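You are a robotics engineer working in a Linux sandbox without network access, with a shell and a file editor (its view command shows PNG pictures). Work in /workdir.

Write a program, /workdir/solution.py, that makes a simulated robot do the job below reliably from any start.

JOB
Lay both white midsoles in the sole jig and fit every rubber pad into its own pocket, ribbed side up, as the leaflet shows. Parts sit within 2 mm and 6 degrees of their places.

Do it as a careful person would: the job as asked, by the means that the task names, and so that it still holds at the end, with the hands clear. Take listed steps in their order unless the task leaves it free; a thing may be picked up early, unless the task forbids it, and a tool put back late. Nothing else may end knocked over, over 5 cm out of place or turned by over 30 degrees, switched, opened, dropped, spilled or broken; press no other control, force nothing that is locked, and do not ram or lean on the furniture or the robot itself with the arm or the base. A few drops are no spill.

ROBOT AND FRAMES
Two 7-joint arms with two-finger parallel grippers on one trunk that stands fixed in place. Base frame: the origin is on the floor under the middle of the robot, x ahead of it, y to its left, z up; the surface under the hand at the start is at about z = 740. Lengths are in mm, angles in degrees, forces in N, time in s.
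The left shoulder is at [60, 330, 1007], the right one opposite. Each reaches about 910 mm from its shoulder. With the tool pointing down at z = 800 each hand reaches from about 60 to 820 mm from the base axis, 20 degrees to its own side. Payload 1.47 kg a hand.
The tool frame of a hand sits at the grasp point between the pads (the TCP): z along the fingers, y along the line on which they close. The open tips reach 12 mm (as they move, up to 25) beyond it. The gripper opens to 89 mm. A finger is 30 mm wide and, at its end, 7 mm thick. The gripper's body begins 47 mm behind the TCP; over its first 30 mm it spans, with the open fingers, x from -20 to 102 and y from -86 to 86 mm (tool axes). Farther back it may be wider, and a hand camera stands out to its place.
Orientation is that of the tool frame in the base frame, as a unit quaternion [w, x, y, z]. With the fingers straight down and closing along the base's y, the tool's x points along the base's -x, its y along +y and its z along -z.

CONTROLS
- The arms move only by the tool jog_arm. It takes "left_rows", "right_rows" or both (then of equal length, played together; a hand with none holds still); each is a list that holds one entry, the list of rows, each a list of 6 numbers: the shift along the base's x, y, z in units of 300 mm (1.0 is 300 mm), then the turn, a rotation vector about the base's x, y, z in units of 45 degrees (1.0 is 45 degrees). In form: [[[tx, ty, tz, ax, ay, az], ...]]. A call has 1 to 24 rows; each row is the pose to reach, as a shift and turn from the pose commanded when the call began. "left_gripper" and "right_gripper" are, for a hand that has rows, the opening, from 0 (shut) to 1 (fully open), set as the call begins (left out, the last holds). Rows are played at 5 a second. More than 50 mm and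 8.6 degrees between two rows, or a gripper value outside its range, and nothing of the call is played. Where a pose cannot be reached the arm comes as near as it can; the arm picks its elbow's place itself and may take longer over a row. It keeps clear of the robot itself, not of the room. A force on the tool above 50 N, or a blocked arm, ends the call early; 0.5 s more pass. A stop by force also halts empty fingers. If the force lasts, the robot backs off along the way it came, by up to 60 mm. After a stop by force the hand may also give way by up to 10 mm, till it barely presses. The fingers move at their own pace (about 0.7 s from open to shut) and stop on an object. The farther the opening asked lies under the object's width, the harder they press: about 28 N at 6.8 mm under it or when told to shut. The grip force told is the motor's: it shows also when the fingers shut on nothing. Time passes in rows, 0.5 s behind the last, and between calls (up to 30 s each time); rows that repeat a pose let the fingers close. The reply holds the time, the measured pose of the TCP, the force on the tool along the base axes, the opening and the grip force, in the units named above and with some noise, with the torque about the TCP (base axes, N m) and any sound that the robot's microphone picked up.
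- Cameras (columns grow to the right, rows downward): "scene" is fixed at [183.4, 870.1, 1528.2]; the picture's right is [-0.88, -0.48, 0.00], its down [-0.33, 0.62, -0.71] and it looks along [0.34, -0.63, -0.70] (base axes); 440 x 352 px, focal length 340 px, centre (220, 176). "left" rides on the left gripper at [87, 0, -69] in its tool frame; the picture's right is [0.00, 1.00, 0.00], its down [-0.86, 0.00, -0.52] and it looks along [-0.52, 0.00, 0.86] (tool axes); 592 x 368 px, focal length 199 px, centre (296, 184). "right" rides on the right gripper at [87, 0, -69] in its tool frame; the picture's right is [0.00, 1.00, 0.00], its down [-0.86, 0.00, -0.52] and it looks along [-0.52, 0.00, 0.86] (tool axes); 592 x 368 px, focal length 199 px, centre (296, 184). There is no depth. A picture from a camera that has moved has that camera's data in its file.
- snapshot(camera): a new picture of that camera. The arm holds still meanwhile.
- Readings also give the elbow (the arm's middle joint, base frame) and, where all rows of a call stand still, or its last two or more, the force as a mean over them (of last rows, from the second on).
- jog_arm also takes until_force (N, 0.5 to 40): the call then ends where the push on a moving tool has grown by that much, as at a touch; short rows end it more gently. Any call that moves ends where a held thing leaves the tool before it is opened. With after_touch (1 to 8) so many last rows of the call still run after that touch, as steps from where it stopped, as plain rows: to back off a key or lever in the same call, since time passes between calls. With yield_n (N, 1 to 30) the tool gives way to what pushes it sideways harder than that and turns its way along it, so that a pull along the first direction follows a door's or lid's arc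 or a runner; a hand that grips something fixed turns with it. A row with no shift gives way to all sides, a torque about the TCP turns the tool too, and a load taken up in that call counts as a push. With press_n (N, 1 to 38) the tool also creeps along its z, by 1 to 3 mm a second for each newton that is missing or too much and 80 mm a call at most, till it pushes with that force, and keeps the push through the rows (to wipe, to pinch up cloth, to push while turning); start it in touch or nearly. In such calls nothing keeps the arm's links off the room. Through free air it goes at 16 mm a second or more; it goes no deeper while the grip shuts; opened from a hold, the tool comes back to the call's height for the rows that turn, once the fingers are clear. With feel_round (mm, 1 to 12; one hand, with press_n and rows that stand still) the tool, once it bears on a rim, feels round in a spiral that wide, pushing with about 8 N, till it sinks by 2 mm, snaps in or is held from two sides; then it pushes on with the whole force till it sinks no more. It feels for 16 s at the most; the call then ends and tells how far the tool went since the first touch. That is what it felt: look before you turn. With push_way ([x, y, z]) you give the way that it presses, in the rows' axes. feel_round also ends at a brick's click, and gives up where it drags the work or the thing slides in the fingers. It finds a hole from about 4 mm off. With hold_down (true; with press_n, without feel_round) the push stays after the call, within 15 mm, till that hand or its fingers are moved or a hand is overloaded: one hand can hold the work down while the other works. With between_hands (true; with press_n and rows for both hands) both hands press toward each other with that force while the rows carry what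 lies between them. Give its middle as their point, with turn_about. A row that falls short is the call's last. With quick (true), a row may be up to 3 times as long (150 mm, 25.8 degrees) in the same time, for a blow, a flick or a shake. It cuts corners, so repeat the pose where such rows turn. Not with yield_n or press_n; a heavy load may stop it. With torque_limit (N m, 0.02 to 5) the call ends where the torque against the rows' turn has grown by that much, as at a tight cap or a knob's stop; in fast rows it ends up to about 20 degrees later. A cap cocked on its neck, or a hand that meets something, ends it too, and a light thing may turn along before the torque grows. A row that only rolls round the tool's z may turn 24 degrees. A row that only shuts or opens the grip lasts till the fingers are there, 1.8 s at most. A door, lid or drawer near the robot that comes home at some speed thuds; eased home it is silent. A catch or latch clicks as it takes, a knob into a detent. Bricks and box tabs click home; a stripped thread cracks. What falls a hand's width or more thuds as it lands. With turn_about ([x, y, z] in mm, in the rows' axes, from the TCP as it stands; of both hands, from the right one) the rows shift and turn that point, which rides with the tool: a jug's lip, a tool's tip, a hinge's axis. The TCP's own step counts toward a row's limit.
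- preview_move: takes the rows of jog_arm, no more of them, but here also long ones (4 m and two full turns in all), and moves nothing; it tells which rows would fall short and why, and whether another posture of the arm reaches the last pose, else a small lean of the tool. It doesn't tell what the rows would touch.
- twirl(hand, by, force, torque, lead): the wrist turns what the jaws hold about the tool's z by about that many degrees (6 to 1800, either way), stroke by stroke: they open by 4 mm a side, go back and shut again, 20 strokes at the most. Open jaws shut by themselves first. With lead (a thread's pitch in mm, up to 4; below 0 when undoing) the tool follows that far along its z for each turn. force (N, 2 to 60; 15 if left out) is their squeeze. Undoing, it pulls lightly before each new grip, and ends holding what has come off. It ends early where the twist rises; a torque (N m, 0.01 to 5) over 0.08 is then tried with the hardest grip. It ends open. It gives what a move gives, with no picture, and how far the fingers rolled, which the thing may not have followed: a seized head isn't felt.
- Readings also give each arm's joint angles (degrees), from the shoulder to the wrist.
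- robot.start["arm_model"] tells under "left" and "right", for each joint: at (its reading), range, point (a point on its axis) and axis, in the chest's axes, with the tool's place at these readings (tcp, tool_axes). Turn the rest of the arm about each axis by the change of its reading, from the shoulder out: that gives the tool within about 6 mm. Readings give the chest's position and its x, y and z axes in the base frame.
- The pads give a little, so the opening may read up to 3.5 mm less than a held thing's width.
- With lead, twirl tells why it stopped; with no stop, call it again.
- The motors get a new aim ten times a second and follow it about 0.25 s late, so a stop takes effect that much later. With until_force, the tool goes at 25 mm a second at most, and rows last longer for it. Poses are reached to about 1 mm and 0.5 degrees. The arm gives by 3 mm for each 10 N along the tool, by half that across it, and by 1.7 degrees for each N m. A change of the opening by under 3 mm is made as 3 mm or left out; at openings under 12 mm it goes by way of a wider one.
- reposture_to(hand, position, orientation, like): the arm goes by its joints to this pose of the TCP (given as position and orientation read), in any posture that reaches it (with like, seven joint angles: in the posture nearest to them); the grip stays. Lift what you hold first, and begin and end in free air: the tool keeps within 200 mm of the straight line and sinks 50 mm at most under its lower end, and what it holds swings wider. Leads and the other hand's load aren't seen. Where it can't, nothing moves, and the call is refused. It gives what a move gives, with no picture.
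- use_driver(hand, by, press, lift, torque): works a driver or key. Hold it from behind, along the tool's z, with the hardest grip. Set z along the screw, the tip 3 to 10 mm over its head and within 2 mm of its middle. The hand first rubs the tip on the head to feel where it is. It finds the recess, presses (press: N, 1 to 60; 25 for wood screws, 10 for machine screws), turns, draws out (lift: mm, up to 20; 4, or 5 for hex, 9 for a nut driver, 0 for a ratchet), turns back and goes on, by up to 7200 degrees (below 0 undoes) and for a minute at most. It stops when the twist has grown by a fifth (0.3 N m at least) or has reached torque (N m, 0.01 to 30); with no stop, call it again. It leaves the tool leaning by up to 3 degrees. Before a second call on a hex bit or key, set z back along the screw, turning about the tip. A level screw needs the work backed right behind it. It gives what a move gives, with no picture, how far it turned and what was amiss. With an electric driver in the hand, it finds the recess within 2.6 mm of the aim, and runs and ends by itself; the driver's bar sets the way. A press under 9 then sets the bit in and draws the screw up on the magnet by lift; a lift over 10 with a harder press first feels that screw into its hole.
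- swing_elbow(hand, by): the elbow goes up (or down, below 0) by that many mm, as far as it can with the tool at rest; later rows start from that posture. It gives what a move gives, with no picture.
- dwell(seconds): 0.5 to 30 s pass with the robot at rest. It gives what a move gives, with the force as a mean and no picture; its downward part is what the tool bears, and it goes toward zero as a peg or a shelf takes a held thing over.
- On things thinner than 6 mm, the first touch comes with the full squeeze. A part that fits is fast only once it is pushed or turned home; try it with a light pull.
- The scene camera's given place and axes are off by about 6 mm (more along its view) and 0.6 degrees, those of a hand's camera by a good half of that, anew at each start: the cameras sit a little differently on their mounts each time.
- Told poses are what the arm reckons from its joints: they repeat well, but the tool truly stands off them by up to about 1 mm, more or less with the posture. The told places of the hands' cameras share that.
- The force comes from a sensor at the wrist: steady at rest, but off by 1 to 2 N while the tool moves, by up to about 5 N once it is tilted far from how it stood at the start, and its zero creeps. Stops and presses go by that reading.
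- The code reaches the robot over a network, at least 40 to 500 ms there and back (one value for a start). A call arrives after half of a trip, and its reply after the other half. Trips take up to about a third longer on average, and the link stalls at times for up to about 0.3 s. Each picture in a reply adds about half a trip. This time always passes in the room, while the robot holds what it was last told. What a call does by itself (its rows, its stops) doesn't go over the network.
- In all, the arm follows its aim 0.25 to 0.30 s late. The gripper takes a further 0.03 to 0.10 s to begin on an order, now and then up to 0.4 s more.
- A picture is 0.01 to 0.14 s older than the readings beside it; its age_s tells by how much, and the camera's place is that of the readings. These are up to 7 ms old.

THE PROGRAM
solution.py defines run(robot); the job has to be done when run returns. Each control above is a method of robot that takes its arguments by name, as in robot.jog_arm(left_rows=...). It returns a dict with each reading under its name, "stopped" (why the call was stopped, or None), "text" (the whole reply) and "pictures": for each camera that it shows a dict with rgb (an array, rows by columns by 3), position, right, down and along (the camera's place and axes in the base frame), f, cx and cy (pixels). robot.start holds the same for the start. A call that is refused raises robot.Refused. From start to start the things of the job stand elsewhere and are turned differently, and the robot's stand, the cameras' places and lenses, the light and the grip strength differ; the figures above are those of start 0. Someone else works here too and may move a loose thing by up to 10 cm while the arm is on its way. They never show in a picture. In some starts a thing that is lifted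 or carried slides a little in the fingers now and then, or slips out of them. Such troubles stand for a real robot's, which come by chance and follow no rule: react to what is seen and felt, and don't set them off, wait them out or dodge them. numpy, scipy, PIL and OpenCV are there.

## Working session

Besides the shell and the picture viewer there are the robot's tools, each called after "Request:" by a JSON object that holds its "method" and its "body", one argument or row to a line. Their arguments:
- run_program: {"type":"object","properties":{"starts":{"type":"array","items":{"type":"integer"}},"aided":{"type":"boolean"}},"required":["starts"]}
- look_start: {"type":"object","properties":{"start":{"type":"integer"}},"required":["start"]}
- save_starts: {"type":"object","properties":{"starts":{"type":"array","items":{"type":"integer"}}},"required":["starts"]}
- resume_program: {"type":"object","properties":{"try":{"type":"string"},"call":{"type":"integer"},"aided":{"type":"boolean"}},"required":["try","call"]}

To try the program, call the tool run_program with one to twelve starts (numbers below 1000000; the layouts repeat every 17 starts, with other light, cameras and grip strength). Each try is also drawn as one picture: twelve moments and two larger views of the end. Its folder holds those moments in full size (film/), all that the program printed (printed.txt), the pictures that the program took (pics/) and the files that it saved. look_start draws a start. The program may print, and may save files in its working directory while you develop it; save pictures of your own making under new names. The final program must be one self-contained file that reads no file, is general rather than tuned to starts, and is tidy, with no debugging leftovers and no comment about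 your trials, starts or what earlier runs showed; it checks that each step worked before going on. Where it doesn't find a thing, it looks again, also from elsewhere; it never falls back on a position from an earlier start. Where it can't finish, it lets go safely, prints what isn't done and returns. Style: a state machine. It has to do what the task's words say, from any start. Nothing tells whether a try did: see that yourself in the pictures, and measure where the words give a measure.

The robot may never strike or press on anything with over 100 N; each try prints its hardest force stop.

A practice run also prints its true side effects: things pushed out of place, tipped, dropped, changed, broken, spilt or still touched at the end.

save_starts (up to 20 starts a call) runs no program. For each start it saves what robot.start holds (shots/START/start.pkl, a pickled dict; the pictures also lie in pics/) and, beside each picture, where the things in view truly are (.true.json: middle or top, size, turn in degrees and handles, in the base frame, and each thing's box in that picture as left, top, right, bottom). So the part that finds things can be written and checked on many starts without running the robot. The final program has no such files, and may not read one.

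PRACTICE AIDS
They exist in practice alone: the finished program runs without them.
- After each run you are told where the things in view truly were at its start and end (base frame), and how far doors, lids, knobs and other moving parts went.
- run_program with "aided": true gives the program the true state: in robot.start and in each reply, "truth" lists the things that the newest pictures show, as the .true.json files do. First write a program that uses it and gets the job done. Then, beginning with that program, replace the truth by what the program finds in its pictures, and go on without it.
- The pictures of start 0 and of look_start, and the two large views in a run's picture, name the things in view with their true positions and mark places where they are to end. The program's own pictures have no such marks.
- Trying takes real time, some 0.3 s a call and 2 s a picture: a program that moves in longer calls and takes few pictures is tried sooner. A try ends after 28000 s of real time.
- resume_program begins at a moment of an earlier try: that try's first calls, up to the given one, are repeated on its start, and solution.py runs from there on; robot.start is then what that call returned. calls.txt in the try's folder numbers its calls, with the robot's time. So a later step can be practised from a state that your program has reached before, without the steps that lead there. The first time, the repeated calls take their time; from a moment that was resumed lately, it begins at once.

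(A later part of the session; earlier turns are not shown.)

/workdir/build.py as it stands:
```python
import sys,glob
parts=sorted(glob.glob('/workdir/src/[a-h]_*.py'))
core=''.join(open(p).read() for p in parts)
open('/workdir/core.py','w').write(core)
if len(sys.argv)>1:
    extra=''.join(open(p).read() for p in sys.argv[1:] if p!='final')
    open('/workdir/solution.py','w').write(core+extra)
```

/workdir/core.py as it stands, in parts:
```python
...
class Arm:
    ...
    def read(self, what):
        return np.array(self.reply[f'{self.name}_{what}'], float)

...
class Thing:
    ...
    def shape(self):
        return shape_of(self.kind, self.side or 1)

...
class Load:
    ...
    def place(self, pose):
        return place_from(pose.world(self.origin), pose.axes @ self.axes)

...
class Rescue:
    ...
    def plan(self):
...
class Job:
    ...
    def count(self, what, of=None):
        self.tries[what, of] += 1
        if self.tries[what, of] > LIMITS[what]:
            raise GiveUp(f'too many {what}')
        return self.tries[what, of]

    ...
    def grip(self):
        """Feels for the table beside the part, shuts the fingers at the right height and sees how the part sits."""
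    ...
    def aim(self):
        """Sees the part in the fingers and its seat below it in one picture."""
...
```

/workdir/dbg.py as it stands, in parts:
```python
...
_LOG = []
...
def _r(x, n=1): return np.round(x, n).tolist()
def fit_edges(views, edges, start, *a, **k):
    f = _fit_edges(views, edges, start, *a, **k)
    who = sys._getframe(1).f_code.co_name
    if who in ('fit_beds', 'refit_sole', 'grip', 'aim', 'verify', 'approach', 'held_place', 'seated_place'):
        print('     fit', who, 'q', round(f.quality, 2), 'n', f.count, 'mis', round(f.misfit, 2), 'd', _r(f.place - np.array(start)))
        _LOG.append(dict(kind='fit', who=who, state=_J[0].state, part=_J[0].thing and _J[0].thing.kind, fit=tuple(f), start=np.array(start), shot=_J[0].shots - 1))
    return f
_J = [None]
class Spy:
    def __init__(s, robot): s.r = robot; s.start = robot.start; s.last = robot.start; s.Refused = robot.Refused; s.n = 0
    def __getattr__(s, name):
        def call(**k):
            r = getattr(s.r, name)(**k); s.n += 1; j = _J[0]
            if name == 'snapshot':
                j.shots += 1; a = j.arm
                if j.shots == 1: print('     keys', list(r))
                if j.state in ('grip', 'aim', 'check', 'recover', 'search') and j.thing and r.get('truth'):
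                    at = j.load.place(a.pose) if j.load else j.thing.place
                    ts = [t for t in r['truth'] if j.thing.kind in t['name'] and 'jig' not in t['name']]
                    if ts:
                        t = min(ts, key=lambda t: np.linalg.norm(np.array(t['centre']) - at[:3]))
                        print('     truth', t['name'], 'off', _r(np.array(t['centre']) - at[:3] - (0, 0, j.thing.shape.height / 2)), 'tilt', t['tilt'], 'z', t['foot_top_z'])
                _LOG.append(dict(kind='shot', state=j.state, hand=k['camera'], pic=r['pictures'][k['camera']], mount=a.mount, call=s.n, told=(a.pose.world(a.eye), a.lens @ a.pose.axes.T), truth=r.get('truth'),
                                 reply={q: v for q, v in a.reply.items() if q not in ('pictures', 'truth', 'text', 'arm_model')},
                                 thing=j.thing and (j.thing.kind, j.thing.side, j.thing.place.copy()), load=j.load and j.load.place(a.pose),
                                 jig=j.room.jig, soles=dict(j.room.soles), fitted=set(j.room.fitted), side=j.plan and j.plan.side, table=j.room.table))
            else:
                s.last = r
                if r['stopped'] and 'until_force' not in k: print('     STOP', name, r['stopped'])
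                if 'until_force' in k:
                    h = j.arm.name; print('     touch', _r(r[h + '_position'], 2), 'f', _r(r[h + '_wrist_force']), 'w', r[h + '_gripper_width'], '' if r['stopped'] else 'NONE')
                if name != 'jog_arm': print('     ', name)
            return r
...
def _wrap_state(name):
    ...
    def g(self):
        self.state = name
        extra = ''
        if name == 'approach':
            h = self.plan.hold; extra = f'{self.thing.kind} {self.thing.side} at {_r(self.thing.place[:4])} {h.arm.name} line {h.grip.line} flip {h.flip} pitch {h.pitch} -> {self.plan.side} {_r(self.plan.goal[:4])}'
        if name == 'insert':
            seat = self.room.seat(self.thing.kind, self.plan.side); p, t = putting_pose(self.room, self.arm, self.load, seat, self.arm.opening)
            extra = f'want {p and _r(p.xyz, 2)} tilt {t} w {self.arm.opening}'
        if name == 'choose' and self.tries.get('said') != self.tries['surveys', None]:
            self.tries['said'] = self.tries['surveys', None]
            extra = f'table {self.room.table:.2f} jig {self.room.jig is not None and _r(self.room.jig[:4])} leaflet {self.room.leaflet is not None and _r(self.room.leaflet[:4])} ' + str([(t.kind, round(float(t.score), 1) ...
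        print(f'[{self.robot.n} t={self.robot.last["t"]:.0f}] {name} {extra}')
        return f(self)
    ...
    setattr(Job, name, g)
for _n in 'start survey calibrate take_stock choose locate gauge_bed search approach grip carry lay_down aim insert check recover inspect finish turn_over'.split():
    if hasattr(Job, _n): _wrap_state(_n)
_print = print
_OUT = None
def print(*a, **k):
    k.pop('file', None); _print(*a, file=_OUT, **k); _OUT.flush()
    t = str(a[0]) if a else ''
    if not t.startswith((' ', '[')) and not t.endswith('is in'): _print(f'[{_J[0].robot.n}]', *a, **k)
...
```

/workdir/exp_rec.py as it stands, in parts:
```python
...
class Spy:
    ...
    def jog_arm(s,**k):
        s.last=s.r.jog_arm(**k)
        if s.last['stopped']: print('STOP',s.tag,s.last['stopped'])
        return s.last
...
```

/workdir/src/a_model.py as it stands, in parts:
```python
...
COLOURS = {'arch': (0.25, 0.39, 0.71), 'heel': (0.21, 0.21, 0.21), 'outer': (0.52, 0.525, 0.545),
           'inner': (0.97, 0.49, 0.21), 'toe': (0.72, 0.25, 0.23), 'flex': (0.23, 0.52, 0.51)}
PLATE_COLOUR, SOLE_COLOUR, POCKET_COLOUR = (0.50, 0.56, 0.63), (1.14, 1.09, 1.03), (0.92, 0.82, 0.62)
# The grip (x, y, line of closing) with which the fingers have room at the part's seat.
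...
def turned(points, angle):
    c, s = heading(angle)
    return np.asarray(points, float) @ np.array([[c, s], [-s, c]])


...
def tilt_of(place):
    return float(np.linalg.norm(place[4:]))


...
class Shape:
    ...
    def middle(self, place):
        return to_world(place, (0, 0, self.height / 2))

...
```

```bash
        arm.touch(pose.moved(z=-9), force)
        height = arm.pose.xyz[2] - arm.pose.overhang(0)
        self.rise()
        return height

''')
s=between(s,"    def refit_sole(","    # ------------------------------------------------------------ getting",'''    def sole_edges(self, side):
        sole = shape_of('sole', side)
        return [sole.rim, *(lip for kind, lip in sole.lips.items() if (kind, side) not in self.room.fitted)]

    def refit_sole(self, view, side):
        """Measures a midsole in the jig anew; tells whether it is still where it was."""
        view = copy(view)
        self.room.hide_fitted(view, PADS)
        fit = fit_edges([view], self.sole_edges(side), self.room.soles[side], (2, 2, 0, 1, 0, 0), (3.5, 2, 1.5))
        if fit.quality > 0.6:
            self.room.soles[side] = fit.place
        return fit.quality > 0.6

    def fit_held(self, place):
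        """Looks how the part sits in the fingers. The jaws square up a pad, which leaves one way for it to be off."""
        thing, view = self.thing, self.arm.look()
        spread = (1.5, 0.1, 0, 0.1, 0, 0) if thing.kind != 'sole' else (1.5, 1.5, 1.5, 2, 1, 1) if self.load else (1.5, 1.5, 0, 2, 0, 0)
        return view, fit_edges([view], thing.shape.edges, place, spread, (2.5, 1.5, 1), self.arm.pose.yaw)

    def look_again(self, why):
        """What is known of the table does not hold any more."""
        self.survey_due = True
        return Setback(why)

''')
s=between(s,"    def place_jig(self):","    def calibrate(",'''    def place_jig(self):
        """Finds the jig by the lines on it or, once those are covered, by a midsole that lies in it."""
        room, side = self.room, next(iter(self.room.soles), None)
        for _, view in sorted(self.survey_views, key=lambda pair: abs(pair[1].eye[1])):
            if side is None:
                shape = shape_of('jig')
                fit = find_part(view, shape, sheet_before(view, room.table + JIG_HEIGHT, 2.5), range(0, 360, 4))
            else:
                shape = shape_of('sole', side)
                sheet = Sheet(room.soles[side], 280, room.table + JIG_HEIGHT + SOLE_HEIGHT, 2.5)
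                fit = find_part(view, shape, sheet, room.jig[3] + np.arange(-44, 45, 4), self.sole_edges(side))
            if fit.quality > 0.7 and fit.count > (150 if side is None else 150):
                place = flat_place(shifted(fit.place, -shape.seat, 0), room.table, fit.place[3])
                if side is None or max(apart(place, room.jig)) > 3:
                    room.jig = place
                    room.soles = {side: room.seat('sole', side) for side in room.soles}
                room.middle = room.jig if room.middle is None else room.middle
                return
        raise self.look_again('the jig is not to be seen')

''')
s=s.replace("        self.survey_due = True\n        if len(views) < 3 or min(fit.quality for fit in places) < 0.7:\n            raise Setback(","        if len(views) < 3 or min(fit.quality for fit in places) < 0.7:\n            raise self.look_again(")
s=s.replace("raise Setback('the pictures of the jig do not agree')","raise self.look_again('the pictures of the jig do not agree')")
s=s.replace("        if abs(table - room.table) > 8:\n            raise Setback(","        if abs(table - room.table) > 3.5:\n            raise self.look_again(")
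s=s.replace("room.table + JIG_HEIGHT + 5, 2)","room.table + JIG_HEIGHT + 4, 2)")
s=s.replace("room.jig[2], self.survey_due = room.table, False","room.jig[2] = room.table")
s=between(s,"        room.loose = []\n        for side in room.open_sides('sole'):","    # ------------------------------------------------------------ one part",'''        room.loose = [sole for side in room.open_sides('sole') for sole in self.loose_sole(views, side)]
        room.loose += self.loose_pads(views)
        return self.choose

    def loose_sole(self, views, side):
        """The midsole for this side, as a list of one or none. One that has fallen may be a poor fit."""
        room, found = self.room, []
        for view in sorted(views, key=lambda view: abs(view.eye[1])):
            fit = find_part(view, shape_of('sole', side), sheet_before(view, room.table + SOLE_HEIGHT, 2.5), range(0, 360, 5))
            sole = Thing('sole', flat_place(fit.place, room.table, fit.place[3]), side, fit.quality * (fit.count > 250))
            sole.astray = 'sole' in self.dropped
            if sole.score > 0.78:
                return [sole]
            found += [sole] if sole.astray else []
        return sorted(found, key=lambda sole: -sole.score)[:1]

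    def loose_pads(self, views):
        """Of each kind, as many of the likeliest patches as pads are still missing."""
        room, chosen = self.room, []
        taken = [shape_of('jig').footprint(room.jig), *(sole.shape.footprint(sole.place) for sole in room.loose)]
        pads = gather_pads([blob for view in views for blob in
                            pad_blobs(view, sheet_before(view, room.table + 6, 2.0), taken)], room.table)
        real = [pad for pad in pads if pad.score > 1]
        for pad in pads:
            xy = pad.place[None, :2]
            pad.score *= max(np.exp(-max(0.0, apart(pad.place, room.middle)[0] - 440) / 45), 0.05) * (xy[0, 0] > 205)
            pad.score *= 0.3 ** sum(gap_outside(outline, xy)[0] < 12 for outline in taken)
            pad.score *= 0.3 ** sum(pad.is_like(other) for other in self.decoys)
            pad.astray = pad.kind in self.dropped and not any(pad.is_like(other) for other in room.lookalikes)
        for kind in PADS:
            best = sorted((pad for pad in pads if pad.kind == kind and pad.score > 0.03), key=lambda pad: -pad.score)
            chosen += best[:len(room.open_sides(kind))]
        if not self.dropped:
            room.lookalikes = [pad for pad in real if pad not in chosen]
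        return chosen

''')
s=between(s,"        if self.thing not in things:","    def locate_sole(",'''        last = self.thing.place if self.thing else self.room.jig
        self.thing = min(things, key=lambda thing: apart(thing.place, last)[0])
        return self.search if self.thing.astray else self.locate

    def locate(self):
        """Looks at the part from near by and plans its move."""
        thing = self.thing
        if not (self.locate_sole() if thing.kind == 'sole' else self.locate_pad()):
            self.decoys.append(thing)
            raise self.look_again(f'no {thing.kind} where one was expected')
        self.plan = plan_move(self.room, self.arms, thing)
        if self.plan is None:
            raise self.look_again(f'no way to take the {thing.kind}')
        return self.gauge_bed if thing.kind == 'sole' and self.plan.side else self.approach

''')
s=s.replace("view = self.look_at(thing.place[:3] + (0, 0, PAD_HEIGHT), 120, 20, about_yaw=yaw)","view = self.look_at(thing.place[:3] + (0, 0, PAD_HEIGHT), 120, 20, about_yaw=yaw, leeway=leeway)")
s=s.replace("misfits, fits, yaw = Counter(), {}, None","misfits, fits, yaw, leeway = Counter(), {}, 0.0, 180")
s=s.replace("            yaw = self.arm.aim.yaw + 135\n","            yaw, leeway = self.arm.aim.yaw + 135, 62\n")
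s=s.replace("identify_pad(view, thing.kind, thing.place[:2], thing.place[2])","identify_pad(view, thing.kind, thing.place)")
s=s.replace("identify_pad(view, other.kind, other.place[:2], other.place[2])","identify_pad(view, other.kind, other.place)")
s=s.replace("if ribs < 0.015 or","if ribs < RIBS_SHOW or")
s=s.replace("if other.side is None and apart(","if other.side is None and not other.astray and apart(")
s=s[:s.index("    def approach(self):")]+'''    def gauge_bed(self):
        """Measures a midsole's bed with the hand that will bring it, since the midsole will hide it."""
        hold, seat, room = self.plan.hold, self.plan.goal, self.room
        view = self.look_at(seat[:3], 165, 55, [hold.arm], hold.pose(seat).yaw, 62)
        room.hide_fitted(view, ORDER)
        fit = self.fit_beds(view)
        if fit.quality < 0.7:
            raise self.look_again('the jig is no longer where it was')
        room.jig = fit.place
        return self.approach

    def approach(self):
        """Brings the open fingers over the part and makes sure that it is still there."""
        thing, hold = self.thing, self.plan.hold
        self.use(hold.arm)
        self.travel(self.room.lifted(hold.pose(thing.place).moved(z=20), hold.opening), hold.opening)
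        view = self.arm.look()
        self.room.hide_fitted(view, PADS)
        fit = fit_edges([view], thing.shape.edges, thing.place, (2, 2, 0, 2, 0, 0), (3.5, 2, 1.2))
        shift, turn = apart(fit.place, thing.place)
        if fit.quality < 0.55 or shift > 4 or turn > 6:
            thing.failed_lines.append(hold.grip.line)
            raise Setback(f'the {thing.kind} is no longer where it was')
        thing.place = fit.place
        return self.grip

    def grip(self):
        """Feels for the table beside the part, shuts the fingers at the right height and sees how the part sits."""
        thing, hold, arm = self.thing, self.plan.hold, self.arm
        thing.failed_lines.append(hold.grip.line)
        pose = hold.pose(thing.place)
        down = pose.at_z(thing.place[2] + pose.overhang(arm.opening))
        self.move(self.room.lifted(pose, arm.opening), down.moved(z=thing.shape.height + 4))
        arm.touch(down.moved(z=-3), 2)
        ground = arm.pose.xyz[2] - arm.pose.overhang(arm.opening)
        if ground > thing.place[2] + thing.shape.height - 3.5:
            raise Setback(f'the fingers have no room beside the {thing.kind}')
        place = flat_place(thing.place, ground if abs(ground - thing.place[2]) < 2.5 else thing.place[2], thing.place[3])
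        pose = hold.pose(place)
        self.move(pose.at_z(max(pose.xyz[2], ground + pose.overhang(hold.grip.width) + 0.5)))
        self.shut()
        across = heading(arm.pose.yaw + 90)
        place[:2] += across * (across @ (arm.pose.xyz - pose.xyz)[:2])
        if self.plan.side is not None:
            place[3] += arm.pose.yaw - pose.yaw
            _, fit = self.fit_held(place)
            if fit.quality < 0.5:
                self.let_go()
                raise Setback(f'the {thing.kind} does not show between the fingers')
            place = fit.place
        self.load = Load(thing.shape, place, arm.pose)
        return self.carry

    def shut(self):
        """Shuts the fingers on the part, and lets go again if what they hold is not as wide as it should be."""
        width = self.plan.hold.grip.width
        self.arm.set_opening(0)
        self.grip_width, self.balks = self.arm.opening, 0
        if abs(self.grip_width + 1.5 - width) > (0.4 * width if self.plan.side is None else 2.5):
            self.let_go()
            raise Setback(f'the {self.thing.kind} is not between the fingers as it should be')

    def let_go(self):
        self.arm.set_opening(max(self.arm.opening + 7, self.plan.hold.opening if self.load is None else 0))
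        self.load = None
        self.rise()

    def check_grip(self):
        if abs(self.arm.opening - self.grip_width) > (2 if self.plan.side is not None else 0.5 * self.grip_width):
            raise Setback(f'the grip on the {self.thing.kind} has changed')

    def putting_pose(self, place):
        pose, _ = putting_pose(self.room, self.arm, self.load, place, self.arm.opening)
        if pose is None:
            raise Setback(f'the place for the {self.thing.kind} is out of reach')
        return pose

    def carry(self):
        self.rise()
        self.check_grip()
        self.thing.failed_lines.clear()
        goal = self.plan.goal if self.plan.side is None else self.room.seat(self.thing.kind, self.plan.side)
        self.travel(self.room.lifted(self.putting_pose(goal), self.arm.opening, self.carried))
        self.check_grip()
        return self.lay_down if self.plan.side is None else self.aim

    def lay_down(self):
        """Puts the part on the table. If it meets something too early at several spots, it hangs low in the fingers."""
        thing, arm, goal = self.thing, self.arm, self.plan.goal
        pose = self.putting_pose(goal)
        arm.touch(pose.moved(z=-6), 3)
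        self.check_grip()
        early = arm.pose.xyz[2] - pose.xyz[2]
        if early > 6.5 + 12 * self.balks:
            self.balks += 1
            self.room.blocked_spots.append(goal[:2])
            raise Setback('something lies in the way')
        thing.astray |= early > 3
        thing.place = self.load.place(arm.pose)
        if not thing.astray:
            thing.place = flat_place(thing.place, self.room.table, thing.place[3])
        self.let_go()
        return self.choose

    def aim(self):
        """Sees the part in the fingers and its seat below it in one picture."""
        thing, room, place = self.thing, self.room, self.load.place(self.arm.pose)
        view, fit = self.fit_held(place)
        shift, turn = apart(fit.place, place)
        if thing.kind == 'sole' and fit.quality > 0.7 and max(shift, turn, tilt_of(fit.place - place)) < 2.5:
            self.load = Load(thing.shape, fit.place, self.arm.pose)
        elif thing.kind == 'sole' or fit.quality < 0.4 or shift > 0.8:
            raise Setback(f'the {thing.kind} has slid in the fingers')
        view.hide(thing.shape.solid(fit.place))
        if room.soles:
            unmoved = self.refit_sole(view, -self.plan.side if thing.kind == 'sole' else self.plan.side)
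        else:
            fit = self.fit_beds(view)
            unmoved = fit.quality > 0.6 and apart(fit.place, room.jig)[0] < 3
        if not unmoved:
            raise self.look_again('the jig is no longer where it was')
        return self.insert

    def insert(self):
        """Lowers the part until it meets something; if that is too high up, tries again a little to the side."""
        thing, arm = self.thing, self.arm
        seat = self.room.seat(thing.kind, self.plan.side)
        pose = self.putting_pose(seat)
        corner = seat[2] - pose.world(self.carried)[:, 2].min()
        entry = corner + (PIN_HEIGHT if thing.kind == 'sole' else POCKET_DEPTH)
        under_fingers = {'sole': 0.0, 'flex': PAD_HEIGHT}.get(thing.kind, POCKET_DEPTH)
        home = max(corner, seat[2] + under_fingers - pose.xyz[2] + pose.overhang(arm.opening + 1.5))
        for nudge in NUDGES:
            at = pose.moved(*turned(nudge, pose.yaw))
            self.move(arm.aim.at_z(max(arm.aim.xyz[2], at.xyz[2] + entry + 3)), at.moved(z=entry + 3))
            if not arm.touch(at.moved(z=-4), 5):
                raise self.look_again('nothing was felt where the seat should be')
            self.check_grip()
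            if arm.pose.xyz[2] - pose.xyz[2] < home + min(2.2, (entry - home) / 2):
                thing.place = seat
                self.let_go()
                return self.check
        raise Setback(f'the {thing.kind} does not go into its seat')

    def check(self):
        """Sees whether the part lies in its seat. The fingers cannot follow a flex pad all the way, so it is pressed."""
        kind, side, room = self.thing.kind, self.plan.side, self.room
        if kind == 'sole':
            room.soles[side] = room.seat('sole', side)
        room.fitted.add((kind, side))
        room.loose.remove(self.thing)
        home = kind != 'flex' or self.press(kind, side)
        self.move(self.arm.aim.moved(z=15), opening=70)
        if not (home and self.shows_seated(self.arm.look(), kind, side)):
            self.confirm(kind, side, home)
        print(f'{kind} {side:+d} is in')
        return self.choose

    def press(self, kind, side):
        """Presses on a pad; tells whether its top lies as high as it should."""
        point = shifted(self.room.seat(kind, side), shape_of(kind, side).grips[0].point, PAD_HEIGHT)
        return abs(self.feel_height(point[:2], point[2], 8) - point[2]) < 1.8

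    def look_over(self, side):
        return self.look_at(self.room.soles[side][:3] + (0, 0, SOLE_HEIGHT), 150, 55)

    def shows_seated(self, view, kind, side):
        room = self.room
        if not self.refit_sole(view, side):
            return False
        seat, place = room.seat(kind, side), room.soles[side]
        if kind != 'sole':
            view = copy(view)
            room.hide_fitted(view, PADS, but=(kind, side))
            rim = shape_of(kind, side).rim._replace(foot=POCKET_DEPTH)
            place, quality, *_ = fit_edges([view], [rim], seat, (2, 2, 0, 3, 0, 0), (2.5, 1.5, 1))
            if quality < 0.55 or not pocket_filled(view, kind, side, room.soles[side]):
                return False
        shift, turn = apart(place, seat)
        return shift < (3 if kind == 'sole' else 1.6) and turn < 4

    def confirm(self, kind, side, home=True):
        """Settles a doubt about a part by a look from above and by pressing. One that is not in its seat is astray."""
        room, view = self.room, self.look_over(side)
        if home and self.shows_seated(view, kind, side):
            return
        if kind != 'sole':
            if not self.refit_sole(view, side):
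                raise self.look_again('the jig is no longer where it was')
            if pocket_filled(view, kind, side, room.soles[side]) and self.press(kind, side):
                return
        self.thing, self.plan = Thing(kind, room.seat(kind, side), side), None
        room.loose.append(self.thing)
        room.fitted.remove((kind, side))
        if kind == 'sole':
            del room.soles[side]
        self.lose()
        raise Setback(f'the {kind} does not lie in its seat')

    # ------------------------------------------------------------ trouble, and the end

    def lose(self):
        self.thing.astray, self.load = True, None
        self.dropped.add(self.thing.kind)

    def recover(self):
        """Gets the hand up, and whatever it holds back onto the table."""
        self.count('setbacks')
        arm, thing = self.arm, self.thing
        if self.load:
            arm.set_opening(0)
            place = self.load.place(arm.pose)
            if arm.opening < 4:
                thing.place = flat_place(place, self.room.table, place[3])
                self.lose()
        self.rise()
        if not self.load:
            return self.choose
        self.grip_width = arm.opening
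        goal = shifting_goal(self.room, thing, self.plan.hold, self.load, np.r_[place[:3], place[3], self.plan.goal[4:]])
        if goal is None:
            raise GiveUp(f'no free place for the {thing.kind}')
        self.plan = Plan(self.plan.hold, goal, None)
        return self.carry

    def search(self):
        """Looks from three sides for a part that is astray, and tells how it lies."""
        thing, room = self.thing, self.room
        finder = (SoleFinder if thing.kind == 'sole' else PadFinder)(room, thing)
        first = None
        for turn in (0, 120, 240):
            about = {} if first is None else {'about_yaw': first + turn, 'leeway': 40}
            arm, pose = self.best_sight(finder.near, finder.height, 75, **about)
            if pose is not None or first is None:
                finder.add(self.look_from(arm, pose))
                first = pose.yaw if first is None else first
        if not finder.find():
            self.decoys.append(thing)
            raise self.look_again(f'the {thing.kind} that fell is not to be seen')
        if not thing.astray:
            return self.locate
        if self.plan and self.plan.side in room.open_sides(thing.kind):
            seat = room.seat(thing.kind, self.plan.side)
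            if np.linalg.norm(thing.place[:3] - seat[:3]) < 5 and apart(thing.place, seat)[1] < 8 and tilt_of(thing.place) < 12:
                self.press(thing.kind, self.plan.side) if thing.kind != 'sole' else None
                return self.check
        self.plan = Rescue(room, self.arms, thing).plan()
        if self.plan is None:
            raise self.look_again(f'no way to take the {thing.kind} as it lies')
        return self.rescue

    def rescue(self):
        """Takes up a part that is astray."""
        thing, hold = self.thing, self.plan.hold
        thing.failed_lines.append(hold.grip.line)
        self.use(hold.arm)
        arm, pose = hold.arm, hold.pose(thing.place)
        self.travel(self.room.lifted(pose, hold.opening), hold.opening)
        if arm.touch(pose, 2):
            self.move(arm.aim.moved(z=0.8 + pose.overhang(hold.grip.width) - pose.overhang(arm.opening)))
        self.shut()
        self.load = Load(thing.shape, thing.place, arm.pose)
        return self.carry

    def inspect(self):
        """Looks over both soles from above."""
        self.count('inspections')
        for side in SIDES:
            view = self.look_over(side)
            if not self.refit_sole(view, side):
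                raise self.look_again('the jig is no longer where it was')
            for kind in PADS:
                if not self.shows_seated(view, kind, side):
                    self.confirm(kind, side)
        return self.finish

'''+s[s.index("    def finish(self):"):]
open(G,'w').write(s)
sub(D,'''    def failures(self, grip):''','''    def is_like(self, other):
        return self.kind == other.kind and apart(self.place, other.place)[0] < 25

    def failures(self, grip):''')
E='src/e_find.py'
sub(E,'''def find_leaflet(''','''RIBS_SHOW = 0.015  # the least strength of a pattern of ribs


def find_leaflet(''')
sub(E,'''def calibrate_mount(''','''class Finder:
    """Finds a part that is astray, in pictures taken from several sides of where it is believed to be."""

    def __init__(self, room, thing):
        self.room, self.thing, self.views = room, thing, []
        self.sheet = Sheet(thing.place, 150, room.table, 1.5)
        self.relief = room.relief(self.sheet, thing)
        self.near = np.r_[thing.place[:2], self.sheet.values(self.relief, thing.place[None])[0] + 8]

    def add(self, view):
        room, thing = self.room, self.thing
        room.hide_fitted(view, [thing.kind])
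        for other in (*room.loose, *room.lookalikes):
            if other.kind == thing.kind and other is not thing:
                view.hide(other.solid)
        if room.leaflet is not None:
            view.hide(room.leaflet_solid())
        self.views.append(view)

    def lies_level(self):
        """Whether the part lies flat on the bare table, either way up; its place is then set exactly so."""
        thing, table = self.thing, self.room.table
        outline = at_height(along_outline(grown(thing.shape.outline, -1), 3)[0], thing.shape.height / 2)
        level = (abs(attitude(thing.place)[2, 2]) > 0.9 and thing.shape.middle(thing.place)[2] < table + thing.shape.height / 2 + 4
                 and self.sheet.values(self.relief, to_world(thing.place, outline)).max() < table + 1)
        if level:
            if tilt_of(thing.place) > 90:
                thing.read_as_overturned()
            thing.place = flat_place(thing.shape.middle(thing.place), table, thing.place[3])
        return level


class SoleFinder(Finder):
    height = 210

    def find(self):
        thing = self.thing
        starts = [match_part(view, thing.shape, Sheet(self.near, 240, self.room.table + top, 2.5), range(0, 360, 5))
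                  for view in self.views for top in (20, 32, 44)]
        fit = max((fit_edges(self.views, thing.shape.edges, start, (8, 8, 8, 4, 8, 8), (10, 7, 5, 3, 2, 1.5))
                   for start in starts), key=lambda fit: fit.quality * min(fit.count, 500))
        if fit.quality > 0.6:
            thing.place = fit.place
            thing.astray = not self.lies_level()
        return fit.quality > 0.6


class PadFinder(Finder):
    height = 160

    def __init__(self, room, thing):
        super().__init__(room, thing)
        self.sheet.z, self.likenesses = blur(self.relief, 4) + 8, []

    def add(self, view):
        """Takes in a picture, and moves `near` to where the pad's colour shows most in all so far."""
        super().add(view)
        self.likenesses.append(likeness(view, self.thing.kind, self.sheet, self.relief < self.room.table + 1))
        points = self.sheet.points()
        seen = [cv2.remap(image, view.project(points).astype(np.float32), None, cv2.INTER_LINEAR)
                for view, image in zip(self.views, self.likenesses)]
        mean = np.mean(seen, 0)
        evidence = blur(mean, 4) - 0.5 * (blur(mean, 16) + 1)
        _, most, _, (column, row) = cv2.minMaxLoc(evidence)
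        if most > -0.2:
            self.near = points[row, column]

    def find(self):
        thing = self.thing
        readings = [(*fit_silhouettes(self.views, self.likenesses, shape_of(thing.kind, side), self.near), side)
                    for side in (SIDES if thing.kind not in ALIKE else (1,))]
        place, share, side = max(readings, key=lambda reading: reading[1])
        if share < 0.7:
            return False
        believed, thing.place, thing.side = attitude(thing.place)[:, 2], place, side
        if not self.lies_level():
            if attitude(place)[:, 2] @ believed < 0:
                thing.read_as_overturned()
        elif max(identify_pad(view, thing.kind, thing.place)[1] for view in self.views) > RIBS_SHOW:
            thing.astray = False
        else:
            thing.read_as_overturned()
        return True


def pocket_filled(view, kind, side, sole):
    """Whether a pocket shows its pad's colour rather than its own."""
    def colour(place, points):
        colours, valid = view.sample(view.project(to_world(place, points))[None])
        return np.log(np.median(colours[valid] if valid.any() else colours[0], 0))

    pad = shape_of(kind, side)
    inside = colour(sole, at_height(pad.seat + 0.6 * along_outline(pad.outline, 2)[0], SOLE_HEIGHT + 3))
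    white = colour(sole, at_height(along_outline(grown(shape_of('sole', side).outline, -2.3), 3)[0], SOLE_HEIGHT))
    share = inside - white + np.log(SOLE_COLOUR)
    return np.linalg.norm(share - np.log(COLOURS[kind])) < np.linalg.norm(share - np.log(POCKET_COLOUR))


def calibrate_mount(''')
EOF
python build.py && cat > t24.py <<'EOF'
from lg import *
import glob,core
# pocket colours and the filled test on earlier pictures
for d in sorted(glob.glob('runs/015_start*')):
    res=Counter(); cols=[]
    for l in shots(d):
        if l['state'] not in('inspect','check') or not l['soles'] or l['side'] not in l['soles']: continue
        v=view(l); s=l['side']; so=l['soles'][s]
        for k in ORDER[1:]:
            pad=shape_of(k,s)
            c,ok=v.sample(v.project(to_world(so,at_height(pad.seat+0.6*along_outline(pad.outline,2)[0],21)))[None])
            if ok.mean()<.5: continue
            f=pocket_filled(v,k,s,so); t=(k,s) in l['fitted']; res[t,bool(f)]+=1
            if t!=f: print('  ',d,l['call'],k,s,t,f)
            if not t:
                w,ok2=v.sample(v.project(to_world(so,at_height(along_outline(grown(shape_of('sole',s).outline,-2.3),3)[0],18)))[None])
                cols.append(np.median(c[ok],0)/np.median(w[ok2],0)*SOLE_COLOUR)
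    print(d,dict(res),np.percentile(cols,[5,50,95],axis=0).round(2).tolist())
EOF
python t24.py 2>&1 | cut -c1-200 | head -40
```

```text
   runs/015_start0 187 outer -1 False True
   runs/015_start0 228 outer 1 False True
runs/015_start0 {(False, False): 31, (True, True): 9, (False, True): 2} [[0.63, 0.59, 0.48], [0.77, 0.68, 0.55], [0.89, 0.79, 0.62]]
   runs/015_start2 114 outer -1 False True
   runs/015_start2 151 outer 1 False True
   runs/015_start2 171 outer -1 False True
runs/015_start2 {(False, False): 38, (True, True): 52, (False, True): 3} [[0.58, 0.55, 0.46], [0.78, 0.69, 0.55], [0.95, 0.86, 0.69]]
   runs/015_start3 230 outer 1 False True
runs/015_start3 {(False, False): 35, (True, True): 12, (False, True): 1} [[0.67, 0.59, 0.45], [0.79, 0.71, 0.55], [0.93, 0.82, 0.64]]
   runs/015_start4 176 outer -1 False True
   runs/015_start4 277 outer 1 False True
   runs/015_start4 277 inner 1 False True
runs/015_start4 {(False, False): 39, (True, True): 32, (False, True): 3} [[0.61, 0.57, 0.45], [0.78, 0.71, 0.54], [0.92, 0.84, 0.68]]
   runs/015_start5 281 outer -1 False True
runs/015_start5 {(False, False): 41, (True, True): 51, (False, True): 1} [[0.63, 0.57, 0.45], [0.77, 0.69, 0.54], [0.9, 0.81, 0.65]]
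   runs/015_start6 98 outer -1 False True
   runs/015_start6 118 outer 1 False True
   runs/015_start6 193 outer 1 False True
   runs/015_start6 211 outer -1 False True
   runs/015_start6 473 outer -1 True False
   runs/015_start6 475 outer -1 True False
runs/015_start6 {(False, False): 37, (False, True): 4, (True, True): 51, (True, False): 2} [[0.59, 0.54, 0.42], [0.73, 0.67, 0.51], [0.97, 0.9, 0.73]]
```

```bash
cd /workdir && python - <<'EOF'
def sub(path, old, new, n=1):
    s=open(path).read(); assert s.count(old)==n, (path, old, s.count(old)); open(path,'w').write(s.replace(old,new))
sub('src/a_model.py',"(0.92, 0.82, 0.62)","(0.77, 0.69, 0.54)")
sub('src/e_find.py',"    return np.linalg.norm(share - np.log(COLOURS[kind])) < np.linalg.norm(share - np.log(POCKET_COLOUR))\n","    own, empty = (np.ptp(gap) + 0.15 * abs(gap.mean()) for gap in share - np.log([COLOURS[kind], POCKET_COLOUR]))\n    return own < empty\n")
EOF
python build.py; python t24.py 2>&1 | cut -c1-120 | head -30
python - <<'EOF'
s=open('/workdir/dbg.py').read()
s=s.replace("'fit_beds', 'refit_sole', 'grip', 'aim', 'verify', 'approach', 'held_place', 'seated_place'","'fit_beds', 'refit_sole', 'fit_held', 'shows_seated', 'approach'")
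s=s.replace("recover inspect finish turn_over","recover inspect finish rescue")
s=s.replace("if name == 'approach':","if name in ('approach', 'rescue'):").replace("{_r(self.thing.place[:4])} {h.arm.name} line {h.grip.line} flip {h.flip} pitch {h.pitch} -> {self.plan.side} {_r(self.plan.goal[:4])}","{_r(self.thing.place)} {h.arm.name} line {h.grip.line:.0f} w {h.grip.width:.1f} flip {h.flip} pitch {h.pitch} depth {h.depth:.1f} -> {self.plan.side} {_r(self.plan.goal)}")
s=s.replace("('grip', 'aim', 'check', 'recover', 'search')","('grip', 'aim', 'check', 'recover')")
s=s.replace("""            r = getattr(s.r, name)(**k); s.n += 1; j = _J[0]
""","""            j = _J[0]
            if _HOOK and name == 'jog_arm':
                r = _HOOK[0](s, j, k)
                if r: return r
            r = getattr(s.r, name)(**k); s.n += 1
""")
s=s.replace("_J = [None]\n","_J = [None]; _HOOK = []\n")
s=s.replace("side=j.plan and j.plan.side, table=j.room.table))","side=j.plan and j.plan.side, table=j.room.table,\n                                 loose=[(t.kind, t.side, t.place.copy(), t is j.thing) for t in j.room.loose], leaflet=j.room.leaflet, lookalikes=[(t.kind, t.place.copy()) for t in j.room.lookalikes]))")
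s=s.replace("_print = print\n","""def _wrap_find(C):
    f = C.find
    def g(self):
        t0 = time.time(); ok = f(self); t = self.thing; m = t.shape.middle(t.place)
        ts = [x for l in _LOG[-8:] if l['kind'] == 'shot' and l['state'] == 'search' for x in l['truth'] or [] if t.kind in x['name'] and 'jig' not in x['name']][::-1]
        tr = min(ts, key=lambda x: round(np.linalg.norm(np.array(x['centre']) - m) / 10)) if ts else None
        print(f"found {t.kind} {ok} astray {t.astray} at {_r(m, 0)} tilt {tilt_of(t.place):.0f} in {time.time() - t0:.0f}s; truth", tr and (_r(np.array(tr['centre']) - m, 0), tr['tilt']))
        return ok
    C.find = g
_wrap_find(PadFinder); _wrap_find(SoleFinder)
_fs = fit_silhouettes
def fit_silhouettes(*a):
    r = _fs(*a); print('     silhouettes', _r(r[0]), round(r[1], 2)); return r
_print = print
""")
open('/workdir/dbg.py','w').write(s)
open('/workdir/drops.py','w').write('''

# ---- development only: lets go of a carried part on the way
_RNG = np.random.default_rng(int(time.time())); _DROPS = Counter()
def _drop(s, j, k):
    key = j.arm.name + '_rows'
    if j.state != 'carry' or not j.load or key not in k or j.plan.side is None: return None
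    rows = k[key][0]; pts = j.arm.aim.xyz + 300 * np.array(rows)[:, :3]
    near = [i for i, p in enumerate(pts) if np.abs(turned(p[:2] - j.room.jig[:2], -j.room.jig[3])).max() < 150 and i > 0]
    if len(rows) < 4 or not near or _DROPS[j.thing.kind] >= 2 or _RNG.random() > 0.75: return None
    _DROPS[j.thing.kind] += 1
    i = int(_RNG.choice(near))
    s.r.jog_arm(**{key: [rows[:i]]}); s.n += 2
    base = np.array(rows[i - 1])
    more = [(np.array(r) - base).tolist() for r in rows[i:i + 3]]
    more = [[*r[:3], 0, 0, 0] for r in more]
    r = s.r.jog_arm(**{key: [more], j.arm.name + '_gripper': min(1.0, (j.arm.opening + 14) / 88.9)})
    s.last = r; r = dict(r); r['stopped'] = 'INJECTED'
    return r
_HOOK.append(_drop)
''')
EOF
python build.py dbg.py drops.py && python -c "import solution"
```

```text
runs/015_start0 {(False, False): 33, (True, True): 9} [[0.63, 0.59, 0.48], [0.77, 0.68, 0.55], [0.89, 0.79, 0.62]]
runs/015_start2 {(False, False): 41, (True, True): 52} [[0.58, 0.55, 0.46], [0.78, 0.69, 0.55], [0.95, 0.86, 0.69]]
runs/015_start3 {(False, False): 36, (True, True): 12} [[0.67, 0.59, 0.45], [0.79, 0.71, 0.55], [0.93, 0.82, 0.64]]
   runs/015_start4 277 outer 1 False True
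runs/015_start4 {(False, False): 41, (True, True): 32, (False, True): 1} [[0.61, 0.57, 0.45], [0.78, 0.71, 0.54], [0.92,
runs/015_start5 {(False, False): 42, (True, True): 51} [[0.63, 0.57, 0.45], [0.77, 0.69, 0.54], [0.9, 0.81, 0.65]]
   runs/015_start6 211 outer -1 False True
runs/015_start6 {(False, False): 40, (True, True): 53, (False, True): 1} [[0.59, 0.54, 0.42], [0.73, 0.67, 0.51], [0.97,
```

Request:
{"method": "run_program", "body": {
  "starts": [3,4],
  "aided": true
}}

```text
start 3: the program ran to its end; ended at 1128 s after 606 calls; force stops 0; side effects: none; picture: runs/016_start3/film.png
truly, at the start (base frame, mm): sole jig middle [590.0, 160.0, 753.0], turned -90.0 degrees; midsole middle [608.0, 340.0, 749.0], turned -94.0 degrees; heel pad middle [595.0, 474.0, 745.0], turned 156.0 degrees; arch plate middle [489.0, 475.0, 745.0], turned 17.0 degrees; inner ball pad middle [812.0, -92.0, 745.0], turned 128.0 degrees; outer ball pad middle [355.0, 389.0, 745.0], turned 25.0 degrees; flex pad middle [710.0, -132.0, 745.0], turned 2.0 degrees; toe pad middle [613.0, 601.0, 745.0], turned 69.0 degrees; midsole middle [497.0, -30.0, 749.0], turned -86.0 degrees; heel pad middle [713.0, -208.0, 745.0], turned -59.0 degrees; arch plate middle [494.0, -136.0, 745.0], turned -95.0 degrees; inner ball pad middle [448.0, 589.0, 745.0], turned -67.0 degrees; outer ball pad middle [425.0, -147.0, 745.0], turned 134.0 degrees; flex pad middle [785.0, 516.0, 745.0], turned 152.0 degrees; toe pad middle [608.0, -170.0, 745.0], turned -93.0 degrees
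truly, at the end (base frame, mm): sole jig middle [590.0, 160.0, 753.0], turned -90.0 degrees; midsole middle [593.0, 214.0, 761.0], turned -90.0 degrees; heel pad middle [517.0, 217.0, 770.0], turned -91.0 degrees; arch plate middle [574.0, 220.0, 770.0], turned -90.0 degrees; inner ball pad middle [631.0, 197.0, 770.0], turned -91.0 degrees; outer ball pad middle [622.0, 233.0, 770.0], turned -90.0 degrees; flex pad middle [710.0, -132.0, 745.0], turned 2.0 degrees; toe pad middle [613.0, 601.0, 745.0], turned 69.0 degrees; midsole middle [592.0, 106.0, 761.0], turned -90.0 degrees; heel pad middle [516.0, 104.0, 770.0], turned -90.0 degrees; arch plate middle [573.0, 100.0, 770.0], turned -89.0 degrees; inner ball pad middle [630.0, 125.0, 770.0], turned -90.0 degrees; outer ball pad middle [621.0, 87.0, 770.0], turned -89.0 degrees; flex pad middle [785.0, 516.0, 745.0], turned 152.0 degrees; toe pad middle [612.0, -17.0, 745.0], turned -87.0 degrees; heel lift middle [500.0, 678.0, 743.0], turned -88.0 degrees
rry: the left hand stopped on its way (INJECTED)
[205] found heel True astray True at [521.0, 232.0, 773.0] tilt 5 in 1s; truth ([1.0, 0.0, 2.0], 0)
[223] found heel True astray False at [520.0, 340.0, 745.0] tilt 0 in 1s; truth ([0.0, 0.0, 0.0], 0)
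[235] carry: the left hand stopped on its way (INJECTED)
[244] found heel True astray False at [522.0, 328.0, 745.0] tilt 0 in 1s; truth ([-1.0, 1.0, 0.0], 0)
[295] aim: the outer has slid in the fingers
[315] carry: the right hand stopped on its way (INJECTED)
[324] found outer True astray True at [620.0, 87.0, 770.0] tilt 10 in 1s; truth ([1.0, 0.0, 2.0], 12)
[381] carry: the left hand stopped on its way (INJECTED)
[391] found inner True astray True at [639.0, 143.0, 775.0] tilt 4 in 1s; truth ([0.0, -1.0, -0.0], 0)
[407] found inner True astray False at [639.0, -20.0, 745.0] tilt 0 in 2s; truth ([1.0, 0.0, 0.0], 0)
[419] carry: the left hand stopped on its way (INJECTED)
[427] found inner True astray True at [633.0, 132.0, 774.0] tilt 19 in 1s; truth ([0.0, -0.0, 1.0], 0)
[446] found inner True astray True at [641.0, -20.0, 745.0] tilt 27 in 1s; truth ([-0.0, 1.0, 0.0], 0)
[466] found inner True astray True at [640.0, -22.0, 744.0] tilt 34 in 1s; truth ([0.0, 1.0, 1.0], 0)
[484] found inner True astray True at [637.0, -22.0, 744.0] tilt 29 in 1s; truth ([-0.0, 0.0, 1.0], 0)
[500] found inner True astray False at [640.0, -18.0, 745.0] tilt 0 in 2s; truth ([-0.0, 0.0, 0.0], 0)
[568] carry: the left hand stopped on its way (INJECTED)
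[576] found toe True astray False at [612.0, -18.0, 745.0] tilt 0 in 2s; truth ([0.0, 1.0, 0.0], 180)
[578] locate: no toe where one was expected
[580] survey: the left hand stopped on its way (not there)
[582] survey: the left hand stopped on its way (not there)
[584] survey: the left hand stopped on its way (not there)
[586] survey: the left hand stopped on its way (not there)
[588] survey: the left hand stopped on its way (not there)
[590] survey: the left hand stopped on its way (not there)
[592] survey: the left hand stopped on its way (not there)
[594] survey: the left hand stopped on its way (not there)
[596] survey: the left hand stopped on its way (not there)
[598] survey: the left hand stopped on its way (not there)
[600] survey: the left hand stopped on its way (not there)
[602] survey: the left hand stopped on its way (not there)
[604] survey: the left hand stopped on its way (not there)
[605] Giving up: too many surveys
[606] Not done: toe +1, toe -1, flex +1, flex -1

start 4: the program ran to its end; ended at 3340 s after 1516 calls; force stops 0; side effects: none; picture: runs/016_start4/film.png
truly, at the start (base frame, mm): sole jig middle [590.0, -40.0, 753.0], turned -90.0 degrees; midsole middle [594.0, 197.0, 749.0], turned -99.0 degrees; heel pad middle [822.0, 382.0, 745.0], turned 14.0 degrees; arch plate middle [679.0, 314.0, 745.0], turned -136.0 degrees; inner ball pad middle [584.0, -337.0, 745.0], turned 23.0 degrees; outer ball pad middle [379.0, 161.0, 745.0], turned 44.0 degrees; flex pad middle [634.0, -396.0, 745.0], turned -2.0 degrees; toe pad middle [599.0, 372.0, 745.0], turned 131.0 degrees; midsole middle [590.0, -224.0, 749.0], turned -94.0 degrees; heel pad middle [770.0, -425.0, 745.0], turned 113.0 degrees; arch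 plate middle [424.0, -281.0, 745.0], turned -92.0 degrees; inner ball pad middle [793.0, 248.0, 745.0], turned -32.0 degrees; outer ball pad middle [343.0, -134.0, 745.0], turned -150.0 degrees; flex pad middle [406.0, 314.0, 745.0], turned -173.0 degrees; toe pad middle [466.0, -385.0, 745.0], turned 139.0 degrees; heel lift middle [500.0, 478.0, 743.0], turned -88.0 degrees
truly, at the end (base frame, mm): sole jig middle [590.0, -40.0, 753.0], turned -90.0 degrees; midsole middle [593.0, 13.0, 761.0], turned -89.0 degrees; heel pad middle [517.0, 14.0, 770.0], turned -89.0 degrees; arch plate middle [573.0, 18.0, 770.0], turned -89.0 degrees; inner ball pad middle [631.0, -5.0, 770.0], turned -89.0 degrees; outer ball pad middle [621.0, 32.0, 770.0], turned -90.0 degrees; flex pad middle [654.0, 14.0, 770.0], turned -89.0 degrees; toe pad middle [677.0, 13.0, 770.0], turned -89.0 degrees; midsole middle [593.0, -93.0, 761.0], turned -91.0 degrees; heel pad middle [518.0, -95.0, 770.0], turned -91.0 degrees; arch plate middle [574.0, -99.0, 770.0], turned -91.0 degrees; inner ball pad middle [631.0, -76.0, 770.0], turned -90.0 degrees; outer ball pad middle [622.0, -113.0, 770.0], turned -90.0 degrees; flex pad middle [654.0, -95.0, 770.0], turned -90.0 degrees; toe pad middle [678.0, -94.0, 770.0], turned -90.0 degrees; heel lift middle [500.0, 478.0, 743.0], turned -88.0 degrees
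] tilt 87 in 1s; truth ([6.0, -2.0, -1.0], 90)
[1052] found toe True astray False at [617.0, -297.0, 745.0] tilt 0 in 2s; truth ([0.0, 1.0, -0.0], 0)
[1065] carry: the right hand stopped on its way (INJECTED)
[1074] found toe True astray False at [621.0, -265.0, 745.0] tilt 0 in 2s; truth ([-1.0, 1.0, -0.0], 0)
[1152] carry: the right hand stopped on its way (INJECTED)
[1162] found flex True astray True at [576.0, 21.0, 781.0] tilt 29 in 1s; truth ([0.0, 1.0, -1.0], 0)
[1182] found flex True astray False at [580.0, 138.0, 745.0] tilt 0 in 2s; truth ([-0.0, -1.0, -0.0], 0)
[1222] carry: the right hand stopped on its way (INJECTED)
[1231] found flex True astray True at [656.0, 3.0, 774.0] tilt 22 in 1s; truth ([-0.0, 1.0, -1.0], 5)
[1248] found flex True astray True at [661.0, 143.0, 745.0] tilt 42 in 1s; truth ([0.0, -2.0, 0.0], 0)
[1265] found flex True astray True at [659.0, 138.0, 746.0] tilt 114 in 1s; truth ([-1.0, -1.0, -1.0], 0)
[1283] found flex True astray True at [656.0, 144.0, 747.0] tilt 47 in 1s; truth ([-0.0, -0.0, -2.0], 0)
[1301] found flex True astray True at [659.0, 143.0, 747.0] tilt 48 in 1s; truth ([0.0, -1.0, -2.0], 0)
[1319] found flex True astray True at [659.0, 144.0, 746.0] tilt 46 in 1s; truth ([-0.0, -1.0, -1.0], 0)
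[1335] found flex True astray True at [659.0, 145.0, 745.0] tilt 40 in 1s; truth ([-0.0, -0.0, -0.0], 0)
[1341] carry: the left hand stopped on its way (stopped in row 3 (left hand): the held thing left the tool; the commanded pose is now the measured one)
[1349] found flex True astray True at [660.0, 145.0, 746.0] tilt 44 in 1s; truth ([-1.0, -1.0, -1.0], 0)
[1366] found flex True astray True at [658.0, 143.0, 746.0] tilt 43 in 1s; truth ([-1.0, -1.0, -1.0], 0)
[1384] found flex True astray True at [658.0, 143.0, 746.0] tilt 46 in 1s; truth ([-1.0, -2.0, -1.0], 0)
[1400] found flex True astray True at [658.0, 143.0, 745.0] tilt 46 in 1s; truth ([-0.0, -1.0, -0.0], 0)
[1417] found flex True astray True at [658.0, 142.0, 746.0] tilt 46 in 1s; truth ([0.0, -1.0, -1.0], 0)
[1434] found flex True astray True at [658.0, 142.0, 745.0] tilt 52 in 1s; truth ([0.0, -0.0, -0.0], 0)
[1452] found flex True astray True at [661.0, 144.0, 747.0] tilt 89 in 1s; truth ([-4.0, -2.0, -2.0], 0)
[1469] found flex True astray True at [655.0, 143.0, 746.0] tilt 50 in 1s; truth ([0.0, -1.0, -1.0], 0)
[1487] found flex True astray False at [657.0, 143.0, 745.0] tilt 0 in 2s; truth ([-2.0, -0.0, -0.0], 0)
[1516] All parts are in their places.
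```

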